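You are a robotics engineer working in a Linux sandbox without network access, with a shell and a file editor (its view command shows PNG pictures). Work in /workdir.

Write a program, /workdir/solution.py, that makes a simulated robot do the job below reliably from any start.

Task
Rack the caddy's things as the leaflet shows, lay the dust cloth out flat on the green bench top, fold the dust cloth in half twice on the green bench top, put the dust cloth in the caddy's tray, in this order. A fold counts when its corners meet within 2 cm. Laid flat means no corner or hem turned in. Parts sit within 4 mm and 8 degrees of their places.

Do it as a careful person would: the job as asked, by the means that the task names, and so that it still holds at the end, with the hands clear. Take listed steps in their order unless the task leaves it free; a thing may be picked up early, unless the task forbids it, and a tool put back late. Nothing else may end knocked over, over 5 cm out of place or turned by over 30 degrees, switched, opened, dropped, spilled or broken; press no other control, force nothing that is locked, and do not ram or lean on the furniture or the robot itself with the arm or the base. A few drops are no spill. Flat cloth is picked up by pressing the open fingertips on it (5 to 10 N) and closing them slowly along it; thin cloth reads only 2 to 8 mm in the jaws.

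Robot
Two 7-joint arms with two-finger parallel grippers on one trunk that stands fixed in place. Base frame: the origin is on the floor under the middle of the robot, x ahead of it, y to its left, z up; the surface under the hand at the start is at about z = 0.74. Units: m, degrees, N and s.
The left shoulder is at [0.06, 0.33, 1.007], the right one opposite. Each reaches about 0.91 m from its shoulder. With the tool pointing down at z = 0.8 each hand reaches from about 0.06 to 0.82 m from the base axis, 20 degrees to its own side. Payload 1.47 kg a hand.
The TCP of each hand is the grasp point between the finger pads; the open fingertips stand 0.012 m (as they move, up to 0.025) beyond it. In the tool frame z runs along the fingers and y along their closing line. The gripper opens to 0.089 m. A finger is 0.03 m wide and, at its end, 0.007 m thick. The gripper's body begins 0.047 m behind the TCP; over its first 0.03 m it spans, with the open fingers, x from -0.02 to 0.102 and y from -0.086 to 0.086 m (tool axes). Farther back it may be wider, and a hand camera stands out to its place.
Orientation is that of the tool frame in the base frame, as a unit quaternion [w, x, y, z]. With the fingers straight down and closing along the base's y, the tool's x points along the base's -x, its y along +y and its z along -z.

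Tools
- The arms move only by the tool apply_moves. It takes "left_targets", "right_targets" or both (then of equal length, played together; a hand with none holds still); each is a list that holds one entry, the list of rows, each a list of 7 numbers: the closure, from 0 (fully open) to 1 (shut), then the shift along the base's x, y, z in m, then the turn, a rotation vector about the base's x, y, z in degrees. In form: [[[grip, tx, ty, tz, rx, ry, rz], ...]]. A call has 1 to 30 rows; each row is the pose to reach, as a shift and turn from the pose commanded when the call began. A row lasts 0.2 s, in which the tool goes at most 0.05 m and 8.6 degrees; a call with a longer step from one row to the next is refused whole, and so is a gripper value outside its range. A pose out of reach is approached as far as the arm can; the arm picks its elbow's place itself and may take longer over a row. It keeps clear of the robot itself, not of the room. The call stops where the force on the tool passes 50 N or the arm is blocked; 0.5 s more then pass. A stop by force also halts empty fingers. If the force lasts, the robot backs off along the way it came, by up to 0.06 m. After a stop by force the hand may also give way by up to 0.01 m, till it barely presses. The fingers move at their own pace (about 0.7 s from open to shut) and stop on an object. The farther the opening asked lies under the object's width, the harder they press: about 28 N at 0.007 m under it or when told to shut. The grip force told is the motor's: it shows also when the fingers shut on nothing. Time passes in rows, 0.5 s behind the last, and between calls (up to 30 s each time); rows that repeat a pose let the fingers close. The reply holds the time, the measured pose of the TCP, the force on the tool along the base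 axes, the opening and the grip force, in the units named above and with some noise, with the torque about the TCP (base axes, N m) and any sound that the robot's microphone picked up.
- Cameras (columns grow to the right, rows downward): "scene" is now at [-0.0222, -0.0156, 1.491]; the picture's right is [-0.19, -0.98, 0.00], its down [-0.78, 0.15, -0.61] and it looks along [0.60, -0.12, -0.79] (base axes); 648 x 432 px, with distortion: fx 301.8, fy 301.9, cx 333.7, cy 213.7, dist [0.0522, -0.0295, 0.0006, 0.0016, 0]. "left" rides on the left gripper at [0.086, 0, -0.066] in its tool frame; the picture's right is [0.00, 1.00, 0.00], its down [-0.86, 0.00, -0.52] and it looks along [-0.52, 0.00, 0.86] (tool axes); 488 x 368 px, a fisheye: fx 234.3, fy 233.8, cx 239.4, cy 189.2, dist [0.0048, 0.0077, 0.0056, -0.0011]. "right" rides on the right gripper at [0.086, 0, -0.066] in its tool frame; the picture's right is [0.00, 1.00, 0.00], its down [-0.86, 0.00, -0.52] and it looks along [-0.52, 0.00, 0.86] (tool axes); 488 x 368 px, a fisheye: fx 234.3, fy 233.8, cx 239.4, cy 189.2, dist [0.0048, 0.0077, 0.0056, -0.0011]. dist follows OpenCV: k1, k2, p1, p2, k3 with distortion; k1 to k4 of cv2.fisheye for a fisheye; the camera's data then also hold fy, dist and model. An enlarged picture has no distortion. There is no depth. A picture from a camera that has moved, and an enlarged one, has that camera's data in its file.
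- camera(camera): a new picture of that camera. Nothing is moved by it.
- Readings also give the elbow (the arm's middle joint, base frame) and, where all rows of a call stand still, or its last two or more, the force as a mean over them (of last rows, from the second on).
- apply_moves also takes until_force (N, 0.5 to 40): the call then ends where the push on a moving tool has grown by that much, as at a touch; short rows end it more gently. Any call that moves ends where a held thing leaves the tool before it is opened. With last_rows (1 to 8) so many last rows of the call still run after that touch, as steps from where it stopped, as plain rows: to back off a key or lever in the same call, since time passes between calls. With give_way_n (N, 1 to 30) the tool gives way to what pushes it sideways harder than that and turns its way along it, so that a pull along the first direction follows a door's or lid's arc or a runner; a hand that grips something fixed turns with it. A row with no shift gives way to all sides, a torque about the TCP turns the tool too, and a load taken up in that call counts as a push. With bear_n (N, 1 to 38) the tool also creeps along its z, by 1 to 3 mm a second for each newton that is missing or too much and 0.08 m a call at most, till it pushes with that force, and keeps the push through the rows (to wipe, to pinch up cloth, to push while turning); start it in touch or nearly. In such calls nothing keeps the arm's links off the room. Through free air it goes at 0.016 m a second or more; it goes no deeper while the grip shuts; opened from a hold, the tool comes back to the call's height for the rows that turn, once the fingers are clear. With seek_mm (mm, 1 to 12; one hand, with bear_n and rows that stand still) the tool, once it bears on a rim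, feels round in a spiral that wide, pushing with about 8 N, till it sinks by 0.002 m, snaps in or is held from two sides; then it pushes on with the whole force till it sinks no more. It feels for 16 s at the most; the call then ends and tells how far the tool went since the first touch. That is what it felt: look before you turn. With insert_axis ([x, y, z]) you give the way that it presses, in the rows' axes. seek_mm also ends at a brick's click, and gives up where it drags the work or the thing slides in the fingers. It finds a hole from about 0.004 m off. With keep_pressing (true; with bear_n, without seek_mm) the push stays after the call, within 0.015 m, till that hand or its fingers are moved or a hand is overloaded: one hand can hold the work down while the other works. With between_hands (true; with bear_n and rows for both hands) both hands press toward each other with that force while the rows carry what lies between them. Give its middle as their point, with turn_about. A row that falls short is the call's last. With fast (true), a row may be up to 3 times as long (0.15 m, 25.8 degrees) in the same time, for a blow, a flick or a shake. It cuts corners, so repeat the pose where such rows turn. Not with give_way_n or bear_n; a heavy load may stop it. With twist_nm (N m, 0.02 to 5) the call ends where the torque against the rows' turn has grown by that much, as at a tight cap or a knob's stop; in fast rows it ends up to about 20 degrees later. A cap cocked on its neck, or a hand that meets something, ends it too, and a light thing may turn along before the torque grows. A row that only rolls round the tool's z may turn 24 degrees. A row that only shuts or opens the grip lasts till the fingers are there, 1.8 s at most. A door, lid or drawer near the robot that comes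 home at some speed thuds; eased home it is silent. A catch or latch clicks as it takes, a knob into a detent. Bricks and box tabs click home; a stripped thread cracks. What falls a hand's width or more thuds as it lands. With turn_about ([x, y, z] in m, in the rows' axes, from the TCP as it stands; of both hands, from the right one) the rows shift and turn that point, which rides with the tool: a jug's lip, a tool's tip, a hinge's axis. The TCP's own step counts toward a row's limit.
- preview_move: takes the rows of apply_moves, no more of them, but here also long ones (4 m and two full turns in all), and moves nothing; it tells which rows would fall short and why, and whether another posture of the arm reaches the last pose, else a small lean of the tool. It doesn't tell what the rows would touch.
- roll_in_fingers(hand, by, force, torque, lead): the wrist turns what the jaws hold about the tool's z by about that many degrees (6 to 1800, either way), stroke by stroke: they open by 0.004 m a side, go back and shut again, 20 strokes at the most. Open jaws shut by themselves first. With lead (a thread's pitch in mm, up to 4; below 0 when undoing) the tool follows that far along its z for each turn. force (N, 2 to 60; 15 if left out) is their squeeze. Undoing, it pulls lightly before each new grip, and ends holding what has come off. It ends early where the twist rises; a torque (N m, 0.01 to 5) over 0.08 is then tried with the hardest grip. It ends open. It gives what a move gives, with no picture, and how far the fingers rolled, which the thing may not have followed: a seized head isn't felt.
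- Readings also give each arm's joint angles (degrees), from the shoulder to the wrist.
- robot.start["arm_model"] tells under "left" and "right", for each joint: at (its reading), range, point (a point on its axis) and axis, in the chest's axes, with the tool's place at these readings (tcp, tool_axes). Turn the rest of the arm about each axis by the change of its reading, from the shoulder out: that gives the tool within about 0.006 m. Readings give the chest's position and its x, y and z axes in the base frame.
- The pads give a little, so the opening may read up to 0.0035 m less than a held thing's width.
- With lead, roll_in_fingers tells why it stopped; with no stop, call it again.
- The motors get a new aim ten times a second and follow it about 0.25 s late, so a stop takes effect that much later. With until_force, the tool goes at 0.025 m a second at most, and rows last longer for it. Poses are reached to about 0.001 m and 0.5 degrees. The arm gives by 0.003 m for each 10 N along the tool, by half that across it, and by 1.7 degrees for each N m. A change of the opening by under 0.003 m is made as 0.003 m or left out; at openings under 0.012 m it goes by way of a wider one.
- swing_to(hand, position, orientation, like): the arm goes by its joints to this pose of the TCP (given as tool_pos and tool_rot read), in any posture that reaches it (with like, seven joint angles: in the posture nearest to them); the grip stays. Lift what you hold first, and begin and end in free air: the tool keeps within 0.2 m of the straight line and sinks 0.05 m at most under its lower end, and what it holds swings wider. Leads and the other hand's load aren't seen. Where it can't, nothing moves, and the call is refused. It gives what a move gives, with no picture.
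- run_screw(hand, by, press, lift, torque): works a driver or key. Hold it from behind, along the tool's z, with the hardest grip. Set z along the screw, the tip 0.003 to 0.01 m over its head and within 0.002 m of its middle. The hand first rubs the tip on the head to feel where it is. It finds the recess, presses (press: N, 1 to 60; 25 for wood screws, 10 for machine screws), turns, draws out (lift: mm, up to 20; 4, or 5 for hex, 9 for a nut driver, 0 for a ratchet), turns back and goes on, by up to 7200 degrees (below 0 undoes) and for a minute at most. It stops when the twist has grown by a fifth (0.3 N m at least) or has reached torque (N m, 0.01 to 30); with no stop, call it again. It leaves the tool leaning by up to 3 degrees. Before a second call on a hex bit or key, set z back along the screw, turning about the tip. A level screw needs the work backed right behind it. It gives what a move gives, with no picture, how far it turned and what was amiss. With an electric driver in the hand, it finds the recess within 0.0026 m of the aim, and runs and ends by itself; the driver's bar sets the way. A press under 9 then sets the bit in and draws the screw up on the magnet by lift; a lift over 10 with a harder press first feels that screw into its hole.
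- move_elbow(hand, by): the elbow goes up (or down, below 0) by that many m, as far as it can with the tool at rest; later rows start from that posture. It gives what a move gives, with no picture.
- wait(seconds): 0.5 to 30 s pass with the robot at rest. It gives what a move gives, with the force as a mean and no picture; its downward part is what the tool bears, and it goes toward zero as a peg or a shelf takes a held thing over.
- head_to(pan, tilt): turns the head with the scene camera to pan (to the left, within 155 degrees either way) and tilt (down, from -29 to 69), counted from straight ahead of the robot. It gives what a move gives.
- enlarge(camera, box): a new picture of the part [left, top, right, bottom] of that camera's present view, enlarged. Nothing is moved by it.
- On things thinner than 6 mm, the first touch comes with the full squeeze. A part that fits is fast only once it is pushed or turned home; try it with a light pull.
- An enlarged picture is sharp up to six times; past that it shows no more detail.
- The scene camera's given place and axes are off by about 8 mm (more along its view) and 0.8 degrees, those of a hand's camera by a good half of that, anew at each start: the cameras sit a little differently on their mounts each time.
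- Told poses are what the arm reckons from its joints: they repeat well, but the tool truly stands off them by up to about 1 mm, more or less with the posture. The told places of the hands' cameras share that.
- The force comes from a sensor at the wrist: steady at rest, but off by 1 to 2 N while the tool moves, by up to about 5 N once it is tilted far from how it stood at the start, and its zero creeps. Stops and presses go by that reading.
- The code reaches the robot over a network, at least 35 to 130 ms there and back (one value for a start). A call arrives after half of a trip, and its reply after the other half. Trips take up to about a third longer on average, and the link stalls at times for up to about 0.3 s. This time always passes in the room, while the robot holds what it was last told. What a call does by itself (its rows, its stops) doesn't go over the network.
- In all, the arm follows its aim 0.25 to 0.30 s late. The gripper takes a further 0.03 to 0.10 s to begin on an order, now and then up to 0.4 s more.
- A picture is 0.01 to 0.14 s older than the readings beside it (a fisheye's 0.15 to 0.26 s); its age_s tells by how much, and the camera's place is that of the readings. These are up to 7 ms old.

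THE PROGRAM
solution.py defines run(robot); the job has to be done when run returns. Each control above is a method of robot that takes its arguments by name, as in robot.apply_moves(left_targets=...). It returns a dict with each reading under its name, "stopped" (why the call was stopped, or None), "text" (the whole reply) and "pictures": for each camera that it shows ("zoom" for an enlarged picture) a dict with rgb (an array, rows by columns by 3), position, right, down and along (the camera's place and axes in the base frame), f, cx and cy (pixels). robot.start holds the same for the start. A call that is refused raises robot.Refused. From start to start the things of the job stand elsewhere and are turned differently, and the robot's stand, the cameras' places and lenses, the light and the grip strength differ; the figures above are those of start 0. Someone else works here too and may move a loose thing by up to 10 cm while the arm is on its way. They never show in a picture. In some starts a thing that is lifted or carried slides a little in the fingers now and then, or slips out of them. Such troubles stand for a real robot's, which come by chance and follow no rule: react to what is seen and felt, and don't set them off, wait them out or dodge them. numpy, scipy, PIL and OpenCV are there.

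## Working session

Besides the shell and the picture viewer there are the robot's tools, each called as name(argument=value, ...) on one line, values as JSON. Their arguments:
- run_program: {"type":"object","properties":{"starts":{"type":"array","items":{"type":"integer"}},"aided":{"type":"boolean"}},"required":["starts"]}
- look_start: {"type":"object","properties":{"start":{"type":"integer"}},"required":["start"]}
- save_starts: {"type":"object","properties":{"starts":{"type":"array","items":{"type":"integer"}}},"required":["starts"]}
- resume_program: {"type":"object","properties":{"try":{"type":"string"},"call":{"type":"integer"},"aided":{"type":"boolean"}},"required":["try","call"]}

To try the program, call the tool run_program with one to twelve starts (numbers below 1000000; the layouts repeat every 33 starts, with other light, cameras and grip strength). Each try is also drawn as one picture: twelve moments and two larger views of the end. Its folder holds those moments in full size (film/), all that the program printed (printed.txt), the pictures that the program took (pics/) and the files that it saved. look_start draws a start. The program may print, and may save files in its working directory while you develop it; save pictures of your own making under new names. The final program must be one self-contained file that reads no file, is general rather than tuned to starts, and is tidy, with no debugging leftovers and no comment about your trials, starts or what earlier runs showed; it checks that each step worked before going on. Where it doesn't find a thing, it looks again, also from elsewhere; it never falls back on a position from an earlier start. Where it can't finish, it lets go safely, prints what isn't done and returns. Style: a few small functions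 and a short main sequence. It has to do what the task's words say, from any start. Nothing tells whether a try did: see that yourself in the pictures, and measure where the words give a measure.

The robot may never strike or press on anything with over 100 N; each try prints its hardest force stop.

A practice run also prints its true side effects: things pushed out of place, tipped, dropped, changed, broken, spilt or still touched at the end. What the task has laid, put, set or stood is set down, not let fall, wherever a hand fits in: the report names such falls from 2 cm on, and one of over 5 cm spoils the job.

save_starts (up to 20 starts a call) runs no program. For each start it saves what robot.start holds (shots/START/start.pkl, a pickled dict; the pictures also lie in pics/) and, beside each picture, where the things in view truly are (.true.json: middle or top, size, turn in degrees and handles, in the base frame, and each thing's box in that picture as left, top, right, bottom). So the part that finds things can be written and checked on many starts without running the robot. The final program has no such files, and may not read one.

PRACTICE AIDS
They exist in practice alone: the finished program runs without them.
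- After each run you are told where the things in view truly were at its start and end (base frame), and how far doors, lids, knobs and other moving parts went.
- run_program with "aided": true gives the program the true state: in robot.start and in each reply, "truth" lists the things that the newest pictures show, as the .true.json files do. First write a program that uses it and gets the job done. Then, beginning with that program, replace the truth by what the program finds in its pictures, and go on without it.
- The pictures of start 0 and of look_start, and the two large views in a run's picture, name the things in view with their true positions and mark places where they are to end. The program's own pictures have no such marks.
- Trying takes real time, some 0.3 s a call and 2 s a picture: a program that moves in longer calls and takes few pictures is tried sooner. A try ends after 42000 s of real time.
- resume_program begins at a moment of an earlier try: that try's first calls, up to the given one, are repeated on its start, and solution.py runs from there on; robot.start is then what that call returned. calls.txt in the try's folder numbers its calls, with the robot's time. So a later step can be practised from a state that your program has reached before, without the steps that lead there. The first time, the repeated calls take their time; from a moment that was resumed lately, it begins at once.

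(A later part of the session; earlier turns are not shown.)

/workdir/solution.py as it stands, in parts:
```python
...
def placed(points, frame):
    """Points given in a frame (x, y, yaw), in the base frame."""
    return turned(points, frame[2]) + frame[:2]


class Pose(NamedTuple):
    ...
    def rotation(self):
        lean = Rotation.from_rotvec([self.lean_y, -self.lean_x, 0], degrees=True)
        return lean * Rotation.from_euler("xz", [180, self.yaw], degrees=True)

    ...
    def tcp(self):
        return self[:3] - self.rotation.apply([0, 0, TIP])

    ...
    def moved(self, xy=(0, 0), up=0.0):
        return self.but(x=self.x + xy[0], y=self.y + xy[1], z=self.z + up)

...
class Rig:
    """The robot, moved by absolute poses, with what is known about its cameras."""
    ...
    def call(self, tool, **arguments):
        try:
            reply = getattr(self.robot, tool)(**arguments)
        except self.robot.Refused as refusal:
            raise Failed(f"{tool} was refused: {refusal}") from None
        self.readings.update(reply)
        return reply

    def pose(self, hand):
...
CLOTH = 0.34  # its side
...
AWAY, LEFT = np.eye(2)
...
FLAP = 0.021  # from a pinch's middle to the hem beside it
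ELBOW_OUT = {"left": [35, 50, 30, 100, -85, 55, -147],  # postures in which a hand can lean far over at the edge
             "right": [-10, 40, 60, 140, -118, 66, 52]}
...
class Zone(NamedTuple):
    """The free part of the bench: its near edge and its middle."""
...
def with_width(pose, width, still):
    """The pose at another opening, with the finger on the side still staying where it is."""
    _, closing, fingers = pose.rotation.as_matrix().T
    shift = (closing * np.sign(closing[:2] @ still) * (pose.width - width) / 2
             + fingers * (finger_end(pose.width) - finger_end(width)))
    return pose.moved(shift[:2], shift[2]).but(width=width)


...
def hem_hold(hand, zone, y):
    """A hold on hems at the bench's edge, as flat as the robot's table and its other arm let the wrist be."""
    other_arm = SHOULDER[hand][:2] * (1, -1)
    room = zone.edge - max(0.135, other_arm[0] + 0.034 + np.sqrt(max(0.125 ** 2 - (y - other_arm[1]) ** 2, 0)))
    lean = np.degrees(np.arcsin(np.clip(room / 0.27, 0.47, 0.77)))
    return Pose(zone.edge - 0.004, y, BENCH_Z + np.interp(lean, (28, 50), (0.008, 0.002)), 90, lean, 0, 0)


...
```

```bash
cd /workdir; cat > dev/m_sw.py <<'E'

def run(robot):
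    rig=Rig(robot); rig.widths['right']=0; rig.widths['left']=0.024
    J=lambda h:rig.readings[h+'_joint angles']
    print('start',J('left'),J('right'),np.round(rig.pose('left'),3),np.round(rig.pose('right'),3),rig.readings['right_elbow'])
    zone=Zone(0.351,-0.137); strip=np.array([0.351-0.011,-0.1237,-7.33])
    hold=hem_hold('left',zone,placed((0,FLAP-CLOTH/2),strip)[1])
    wide=with_width(hold,0.085,-AWAY)
    goal=wide.moved((-0.02,0.03),0.1)
    print('goal',np.round(goal,3))
    p0=rig.pose('left'); j0=list(J('left'))
    def sw(tag,pose,like):
        try:
            a=dict(like=[float(x) for x in like]) if like is not None else {}
            r=rig.call('swing_to',hand='left',position=pose.tcp.tolist(),orientation=np.roll(pose.rotation.as_quat(),1).tolist(),**a)
            print(tag,'OK',J('left'),r['stopped']); return True
        except Failed as e: print(tag,e); return False
    back=lambda: sw(' back',p0,j0)
    E=ELBOW_OUT['left']
    if sw('plain',goal,E): back()
    if sw('nolike',goal,None): back()
    if sw('y+3',goal.moved((0,0.03)),E): back()
    if sw('y+6',goal.moved((0,0.06)),E): back()
    if sw('y+12',goal.moved((0,0.12)),E):
        if sw(' then',goal,E): pass
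        back()
    if sw('z+4',goal.moved(up=0.04),E): back()
    if sw('x+2',goal.moved((0.02,0)),E): back()
E
cat dev/src/[a-y]_*.py dev/m_sw.py > solution.py; grep -h -A0 "joint" runs/051_start1121/log.txt | head -3; grep -n "swing_to" runs/051_start1121/calls.txt | tail -8
```

```text
147:147 253.2 s swing_to
148:148 256.1 s swing_to
163:163 295.1 s swing_to
164:164 297.8 s swing_to
174:174 316.8 s swing_to
175:175 319.9 s swing_to
198:198 364.3 s swing_to
199:199 366.9 s swing_to
```

resume_program(try="052_start1121", call=195)

```text
start 1121: the program ran to its end; ended at 400 s after 11 calls; force stops 0; side effects: dust cloth is still touched; picture: runs/053_start1121/film.png
truly, at the start (base frame, m): blue tester pot middle [0.469, -0.366, 0.774], turned -74.0 degrees; green tester pot middle [0.61, -0.325, 0.774], turned -74.0 degrees; red tester pot middle [0.651, -0.465, 0.774], turned -74.0 degrees; roller sleeve middle [0.58, -0.485, 0.796], turned -164.0 degrees; roller sleeve middle [0.51, -0.506, 0.796], turned -164.0 degrees; yellow edging tape middle [0.599, -0.404, 0.758], turned -164.0 degrees; purple edging tape middle [0.521, -0.427, 0.758], turned -164.0 degrees; sanding sponge middle [0.54, -0.345, 0.783], turned 106.0 degrees; dust cloth middle [0.523, 0.187, 0.757], its own corners [[0.638, 0.293, 0.745], [0.427, 0.291, 0.745], [0.396, 0.09, 0.755], [0.624, 0.084, 0.745]], 43% lying open; green bench top top [0.671, -0.12, 0.74], turned -90.0 degrees; caddy's tray top [0.56, -0.415, 0.746], turned -164.0 degrees; cloth tray middle [0.523, 0.185, 0.748], turned -91.0 degrees; leaflet middle [0.827, -0.034, 0.873], turned -96.0 degrees; paint caddy middle [0.576, -0.47, 0.775], turned -164.0 degrees
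truly, at the end (base frame, m): green tester pot middle [0.607, -0.641, 0.774], turned 10.0 degrees; red tester pot middle [0.537, -0.663, 0.774], turned -25.0 degrees; roller sleeve middle [0.536, -0.721, 0.816], turned -162.0 degrees; sanding sponge middle [0.595, -0.703, 0.783], turned -163.0 degrees; dust cloth middle [0.418, -0.135, 0.743], its own corners [[0.361, 0.054, 0.741], [0.36, 0.044, 0.743], [0.323, -0.291, 0.733], [0.323, -0.286, 0.732]], 51% lying open; green bench top top [0.671, -0.12, 0.74], turned -90.0 degrees; paint caddy middle [0.58, -0.556, 0.775], turned -163.0 degrees; cloth tray middle [0.533, 0.197, 0.748], turned -86.0 degrees; leaflet middle [0.827, -0.034, 0.873], turned -96.0 degrees
start [25.1, 4.3, 26.7, 123.3, -2.8, 52.8, 136.5] [15.8, 10.5, -8.9, 140.7, 4.2, 29.0, -79.6] [ 3.5300e-01 -3.6000e-02  8.8000e-01  8.2943e+01  2.4800e-01  6.6000e-02
  2.4000e-02] [ 4.7100e-01 -2.8100e-01  7.5200e-01  8.3029e+01 -5.6000e-02  4.0900e-01
  0.0000e+00] [0.1629, -0.3089, 1.286]
goal [ 3.6900e-01 -2.4100e-01  8.6000e-01  9.0000e+01  3.2871e+01  0.0000e+00
  8.5000e-02]
plain swing_to was refused: it found no way there; nothing moved
nolike swing_to was refused: it found no way there; nothing moved
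y+3 OK [33.2, 36.0, 46.7, 98.7, -66.9, 64.5, -161.4] None
 back OK [29.9, 4.2, 21.9, 123.2, -2.2, 52.8, 135.8] None
y+6 OK [27.7, 31.2, 49.0, 106.2, -66.3, 61.2, -160.2] None
 back OK [28.6, 4.2, 23.2, 123.2, -2.3, 52.9, 136.1] None
y+12 OK [15.9, 21.4, 54.4, 119.5, -64.5, 53.9, -160.4] None
 then swing_to was refused: it found no way there; nothing moved
 back OK [26.8, 4.4, 25.2, 123.1, -2.9, 52.9, 136.5] None
z+4 swing_to was refused: it found no way there; nothing moved
x+2 swing_to was refused: it found no way there; nothing moved
```

```bash
cd /workdir; cat dev/sb.py | head -30; for s in 1096 1105 1099; do sed -n '/^strip/,/^FOLD2/p' runs/052_start$s/log.txt | cut -c1-200; done; dev/py pv.py 052 1096,1105,1093,1099; cat dev/pv.py | head -20
```

```text
import sys,glob,re,json,numpy as np
g=lambda l:np.array(json.loads(re.search(r'true (\[\[.*?\]\])',l)[1]),float)
f=lambda v:'%d,%d'%tuple(np.round(v[:2]))
O=[]
for d in sorted(glob.glob(f'/workdir/runs/{sys.argv[1]}_start*')):
    L=open(d+'/log.txt').read().split('\n')
    if 'FOLD2' not in L: continue
    y=float([l for l in L if l.startswith('zone')][0].split()[2])*1000
    b=[k for k,l in enumerate(L) if l.startswith('strip')][0]; S=g([l for l in L[b:] if ' true [[' in l][0])-[0,y,0]
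    s=f"{L[0][8:]} {d[-3:]} S L{f(S[:2].mean(0))} a{f(S[0]-S[1])} R{f(S[2:].mean(0))} b{f(S[3]-S[2])} slide"
    for l in L:
        m=re.match(r'\s*K (s[0-9.]+|crease) ',l)
        if m: s+=' '+f((g(l)-[0,y,0]-S)[:2].mean(0))
    l=[l for l in L[:L.index('FOLD2')] if l.startswith('seen')][-1]; t=[l for l in L[:L.index('FOLD2')] if ' true [[' in l][-1]
    F=g(t)-[0,y,0]
    O.append(s+f" F c1 {f(F[1])} c2 {f(F[2])} c3 {f(F[3])} "+re.search(r'size \[(.*?)\]',l)[1].replace('.','').replace(' ','x')+' h%d'%round(1000*(float(re.search(r'top (\S+)',t)[1])-.74)))
print('\n'.join(sorted(O)))
strip [-0.0071 -0.0339 -7.3336] guess [-0.0069 -0.032  -7.    ] corners [0 0]
  peek true [[16, 144, 1], [13, 134, 3], [-23, -200, -2], [-24, -195, -6]] top 0.768 open 0.51 spread 346
hem t=387.4 l:[0.3528, -0.1827, 0.7471] [90.0, 51.0, 0.0] F[2.3, -0.8, 7.1] T[0.19, -0.29, 0.18] w0.0028 g27.7 
  K s1 true [[23, 148, 1], [20, 138, 3], [25, 123, 39], [29, 125, 37]] top 0.779 open 0.25 spread 25
seen t 414.0 c [86. 49.] size [169. 157.] yaw -9.6 area 0.228 dent 183
   true [[18, 148, 1], [15, 138, 3], [7, 125, 7], [15, 134, 8]] top 0.767 open 0.27 spread 25
FOLD2
strip [-0.0068 -0.0893 -7.3341] guess [-0.0069 -0.086  -7.    ] corners [0 0]
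  peek true [[14, 88, 1], [12, 78, 3], [-25, -254, -3], [-23, -252, -6]] top 0.768 open 0.51 spread 344
hem t=398.4 l:[0.4033, -0.2368, 0.7466] [90.0, 51.0, 0.0] F[1.4, -1.0, 6.0] T[0.1, -0.18, 0.06] w0.0028 g28.3 
  K s1 true [[16, 89, 1], [14, 80, 3], [22, 65, 43], [28, 69, 38]] top 0.783 open 0.25 spread 25
seen t 423.7 c [85. -8.] size [168. 157.] yaw -9.5 area 0.225 dent 183
   true [[15, 89, 1], [13, 80, 3], [6, 70, 9], [17, 76, 9]] top 0.768 open 0.25 spread 21
FOLD2
strip [-0.0091 -0.0332 -7.9978] guess [-0.0069 -0.032  -7.    ] corners [0 0]
  peek true [[16, 144, 1], [14, 134, 3], [-28, -200, -4], [-28, -194, -6]] top 0.768 open 0.51 spread 347
hem t=406.6 l:[0.4022, -0.1812, 0.7467] [90.0, 51.0, 0.0] F[0.8, -0.1, 4.9] T[0.1, -0.16, 0.06] w0.0027 g25.6 
  K s1 true [[18, 145, 1], [15, 135, 3], [24, 124, 43], [29, 125, 39]] top 0.783 open 0.26 spread 23
seen t 433.3 c [80. 44.] size [169. 163.] yaw -12.3 area 0.237 dent 177
   true [[17, 145, 1], [14, 135, 3], [7, 134, 3], [15, 134, 6]] top 0.767 open 0.27 spread 15
FOLD2
"""pv.py RUN starts: plan of the packet on the bench, with the strip's outline (white) and the true corners"""
import cv2,numpy as np,glob,sys,json,re
exec(open('/workdir/dev/final_v3.py').read())
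g=lambda l:np.array(json.loads(re.search(r'true (\[\[.*?\]\])',l)[1]),float)
T=[]
for s in sys.argv[2].split(','):
    d=f'/workdir/runs/{sys.argv[1]}_start{s}'; L=open(d+'/log.txt').read().split('\n')
    z=[l for l in L if l.startswith('zone')][0].split(); y,x0=float(z[2]),float(z[4])
    mount=np.array(re.search(r'\[(.*)\]',[l for l in L if l.startswith('mount')][0])[1].split(),float)/1000
    b=[k for k,l in enumerate(L) if l.startswith('strip')][0]; S=g([l for l in L[b:] if ' true [[' in l][0])
    F=g([l for l in L[:L.index('FOLD2')] if ' true [[' in l][-1])
    for p in sorted(glob.glob(d+'/pics/*_zoom.png')):
        J=json.load(open(p[:-3]+'json'))
        if J['f']>550 and cv2.imread(p).shape[1]<600: keep=globals().setdefault('KK',{}).setdefault(s,[]); keep.append((p,J))
    p,J=KK[s][int(sys.argv[3]) if len(sys.argv)>3 else -2]; J['rgb']=cv2.imread(p)
    pts=grid((x0+.085,y+.095),(.115,.125),.00075)
    im=np.ascontiguousarray(np.clip(View(J,mount).plan(pts,.744),0,255).astype(np.uint8).transpose(1,0,2)[::-1,::-1])
    px=lambda q:(int((y*1000+220-q[1])/.75),int((200-q[0])/.75))
    for k in range(4): cv2.circle(im,px(F[k]),2,[(0,0,0),(255,0,0),(255,255,255),(0,255,0)][k],-1)
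    u=(S[3,:2]-S[0,:2]); u/=np.linalg.norm(u); n=np.array([-u[1],u[0]]); m=(S[0,:2]+S[3,:2])/2
```

View /tmp/a.png

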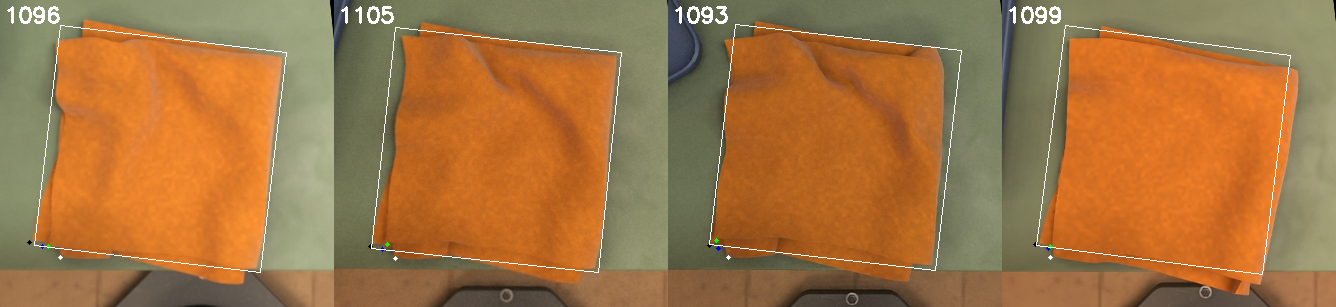

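```bash
cd /workdir; ls runs/051_start1121 | tr '\n' ' '; cat dev/m_051.py | head -30; dev/py sa.py 051 -v | grep -v "^  "; dev/py sa.py 050 -v | grep -v "^  "; cat dev/rg.py; dev/py rg.py 052
```

```text
calls.txt film film.png log.txt pics printed.txt solution.py 
STARTS=[1089+k for k in (0,2,4,7,10,12,14,16,19,22,27,32)]
K=STARTS.index(START) if START in STARTS else int(os.environ.get('K',0))
VARIANT='jk'[K%2]
FAR_SPRING=[(-0.001,-0.013),(-0.002,-0.027)][K%2]
def look(rig,tag):
    rig.call('enlarge',camera='scene',box=[100,100,548,400]); _corners(rig,'K '+tag)
_gh=grip_hem
def grip_hem(rig,hand,hold):
    _gh(rig,hand,hold)
    if hand=='right': look(rig,'grip2')
_cc=check_cloth_held
def check_cloth_held(rig,hands):
    who=sys._getframe(1).f_code.co_name
    if who=='fold_again': rig.view('left'); _corners(rig,'K s1')
    if who=='lay_packet': rig.view('right'); _tray(rig,'K laid')
    _cc(rig,hands)
no tray /workdir/runs/051_start1091
no tray /workdir/runs/051_start1099
no tray /workdir/runs/051_start1103
no tray /workdir/runs/051_start1105
no tray /workdir/runs/051_start1108
no tray /workdir/runs/051_start1111
no tray /workdir/runs/051_start1116
no tray /workdir/runs/051_start1121
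051/1089 j F 2,9 5,0 16,5 | P 4,9 6,0 15,5 | I -2,8 10,5 18,9 =17 21
051/1093 j F 2,10 -3,-2 7,2 | P 1,10 -3,-1 6,3 | I 0,9 0,2 7,5 =15 9
051/1096 k F 3,13 4,12 11,10 | P 4,13 6,17 10,13 | I 0,13 5,21 11,14 =15 23
051/1101 k F 3,10 -3,3 4,3 | P 3,10 -3,3 1,-2 | I 10,9 -1,7 3,2 =10 14
variant j 2 spread F 16.1 H 14.9
variant k 2 spread F 12.7 H 18.2
050/1038 f F 3,10 -9,-4 -2,-1 | P 2,9 -10,-4 -3,2 | I 1,8 -6,-4 1,4 =19 14
050/1048 f F 1,11 0,9 11,12 | P 1,11 -1,10 10,15 | I -2,6 6,12 16,19 =17 24
050/1057 f F 4,9 -7,-3 1,-1 | P 3,9 -7,-3 1,-1 | I 0,9 -8,3 0,3 =16 10
050/1059 f F 2,8 -7,-4 -2,5 | P 1,9 -7,-1 -2,7 | I -2,15 -4,2 1,11 =16 14
050/1062 f F 2,10 -6,15 -2,16 | P 2,9 -5,16 -3,18 | I -1,12 -8,19 -4,19 =16 22
050/1064 f F 3,10 -2,-4 5,2 | P 1,10 -3,-3 3,3 | I -1,9 -1,2 5,7 =18 10
050/1067 f F 2,5 1,8 20,12 | P 1,5 1,9 18,13 | I -3,6 5,15 21,17 =24 27
050/1069 f F 0,7 -3,-9 4,-3 | P 0,8 -3,-6 5,1 | I -6,8 3,-1 12,6 =17 20
050/1073 f F 3,10 -1,5 7,11 | P 2,10 -2,6 7,13 | I -2,9 2,10 8,16 =15 19
050/1076 f F 0,9 -7,-1 2,3 | P -1,8 -7,0 1,5 | I -4,11 0,8 7,11 =16 14
050/1082 f F 5,10 -3,6 3,4 | P 4,10 -3,10 1,6 | I 2,12 -2,15 -1,8 =11 14
050/1086 f F 4,11 0,9 7,6 | P 3,11 0,12 6,8 | I -1,12 1,15 8,11 =12 15
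variant f 12 spread F 16.4 H 17.1
import sys,glob,re,json,numpy as np
np.set_printoptions(suppress=True,precision=2,linewidth=200)
g=lambda l:np.array(json.loads(re.search(r'true (\[\[.*?\]\])',l)[1]),float)
R=[]
for run in sys.argv[1].split(','):
  for d in sorted(glob.glob(f'/workdir/runs/{run}_start*')):
    L=open(d+'/log.txt').read().split('\n')
    if 'FOLD2' not in L: continue
    y=float([l for l in L if l.startswith('zone')][0].split()[2])*1000
    b=[k for k,l in enumerate(L) if l.startswith('strip')][0]; S=g([l for l in L[b:] if ' true [[' in l][0])-[0,y,0]
    F=g([l for l in L[:L.index('FOLD2')] if ' true [[' in l][-1])-[0,y,0]
    Q=g([l for l in L[:L.index('FLAT')] if ' true [[' in l][-1])-[0,y,0]
    m=np.array(re.search(r'corners \[(.*?)\]',L[b])[1].split(),float)-[0,y]
    pin=[l for l in L[L.index('FLAT'):] if l.startswith('pinched')][0]
    P=np.array([json.loads(x) for x in re.findall(r'[lr]:(\[.*?\])',pin)])*1000
    R.append(dict(v=run+L[0][8:],s=d[-4:],S=S,F=F,Q=Q,m=m,pc=P[:,1].mean()-y))
R=[r for r in R if np.abs(r['F'][2:,0].mean()-r['F'][:2,0].mean())<14 and r['v'] not in('049g','048b','048c','048d')]
V=np.array([r['v'] for r in R]); S=np.array([r['S'] for r in R]); F=np.array([r['F'] for r in R]); Q=np.array([r['Q'] for r in R])
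def dm(x):
    x=np.array(x,float)
    for v in set(V): x[V==v]-=x[V==v].mean(0)
    return x
n=len(R); dof=n-len(set(V)); print(n,dof)
sd=lambda x,k=0:np.sqrt((dm(x)**2).sum(0)/(dof-k))
X={'Ly':S[:,:2,1].mean(1),'Ry':S[:,2:,1].mean(1),'Lx':S[:,:2,0].mean(1),'Rx':S[:,2:,0].mean(1),'c2':S[:,2,1],'c1':S[:,1,1],'bx':S[:,3,0]-S[:,2,0],'by':S[:,3,1]-S[:,2,1],'cen':S[...,1].mean(1),'yaw':S[:,:2,0].mean(1)-S[:,2:,0].mean(1),'pinch':Q[...,1].mean(1)-[r['pc'] for r in R],'m':[r['m'][1] for r in R]}
print({k:round(float(sd(v)),1) for k,v in X.items()})
def reg(name,y,ks):
    A=np.array([dm(X[k]) for k in ks]).T; c=np.linalg.lstsq(A,dm(y),rcond=None)[0]
    print(name,'sd %.1f'%sd(y),dict(zip(ks,c.round(2).tolist())),'-> %.1f'%sd(dm(y)-A@c,len(ks)))
oy=F[:,2:,1].mean(1)-F[:,:2,1].mean(1); ox=F[:,2:,0].mean(1)-F[:,:2,0].mean(1)
for ks in(['Ly'],['c1'],['cen'],['Ly','Ry'],['c1','c2'],['cen','yaw'],['m'],['pinch']): reg('oy',oy,ks)
for ks in(['Lx'],['Rx'],['Lx','Rx'],['cen']): reg('ox',ox,ks)
reg('slide',F[:,:2,1].mean(1)-X['Ly'],['cen']); reg('top',F[:,2:,1].mean(1),['Ry'])
reg('Fbx',F[:,3,0]-F[:,2,0],['bx','by','yaw']); reg('Fby',F[:,3,1]-F[:,2,1],['bx','by','yaw'])
reg('cen',X['cen'],['pinch','yaw']); reg('Ly',X['Ly'],['m'])
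print('meas err',sd([r['m']-r['S'][:2,:2].mean(0) for r in R]))
X['c0']=S[:,0,1]; X['rs']=S[:,2:,1].min(1); X['ln']=S[:,:2,0].min(1); X['rn']=S[:,2:,0].min(1)
for ks in(['c0'],['c0','rs'],['c0','rs','ln','rn']): reg('oy',oy,ks)
for ks in(['c0','rs'],['c0','rs','ln','rn'],['cen','Lx','Rx']): reg('ox',ox,ks)
X['c3']=S[:,3,1]; X['sil']=X['c0']+X['rs']; X['up']=X['c1']+X['c2']; X['ay']=X['c0']-X['c1']; X['c1rs']=X['c1']+X['rs']
for ks in(['c0','c1','c2','c3'],['sil'],['sil','ay'],['sil','ay','by'],['c1rs'],['up']): reg('oy',oy,ks)
11 7
{'Ly': 2.2, 'Ry': 2.4, 'Lx': 3.5, 'Rx': 2.7, 'c2': 1.6, 'c1': 1.8, 'bx': 2.3, 'by': 2.4, 'cen': 2.3, 'yaw': 3.3, 'pinch': 1.4, 'm': 48.4}
oy sd 2.2 {'Ly': -0.46} -> 2.1
oy sd 2.2 {'c1': -0.58} -> 2.1
oy sd 2.2 {'cen': -0.48} -> 2.0
oy sd 2.2 {'Ly': 2.42, 'Ry': -2.72} -> 1.9
oy sd 2.2 {'c1': -0.02, 'c2': -0.68} -> 2.2
oy sd 2.2 {'cen': -0.11, 'yaw': -0.29} -> 2.2
oy sd 2.2 {'m': -0.02} -> 2.0
oy sd 2.2 {'pinch': -0.74} -> 2.0
ox sd 2.6 {'Lx': 0.03} -> 2.8
ox sd 2.6 {'Rx': 0.04} -> 2.8
ox sd 2.6 {'Lx': 0.02, 'Rx': 0.03} -> 3.1
ox sd 2.6 {'cen': -0.14} -> 2.8
slide sd 1.4 {'cen': -0.06} -> 1.5
top sd 2.1 {'Ry': 0.38} -> 2.1
Fbx sd 2.4 {'bx': 1.11, 'by': 0.04, 'yaw': 0.21} -> 1.5
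Fby sd 3.5 {'bx': 0.07, 'by': -1.28, 'yaw': 0.32} -> 3.1
cen sd 2.3 {'pinch': 0.62, 'yaw': 0.45} -> 0.8
Ly sd 2.2 {'m': -0.01} -> 2.3
meas err [ 3.49 48.96]
oy sd 2.2 {'c0': -0.33} -> 2.1
oy sd 2.2 {'c0': 0.07, 'rs': -0.71} -> 2.2
oy sd 2.2 {'c0': -0.13, 'rs': 0.18, 'ln': -0.56, 'rn': 0.12} -> 2.2
ox sd 2.6 {'c0': 0.18, 'rs': -0.41} -> 3.0
ox sd 2.6 {'c0': 0.2, 'rs': -0.83, 'ln': 0.35, 'rn': -0.25} -> 3.8
ox sd 2.6 {'cen': -1.05, 'Lx': 0.65, 'Rx': -0.75} -> 3.2
oy sd 2.2 {'c0': 5.4, 'c1': 0.99, 'c2': -0.56, 'c3': -5.01} -> 1.7
oy sd 2.2 {'sil': -0.23} -> 2.1
oy sd 2.2 {'sil': -0.33, 'ay': 0.37} -> 2.2
oy sd 2.2 {'sil': -0.27, 'ay': 0.6, 'by': -0.25} -> 2.5
oy sd 2.2 {'c1rs': -0.32} -> 2.0
oy sd 2.2 {'up': -0.33} -> 2.0
```

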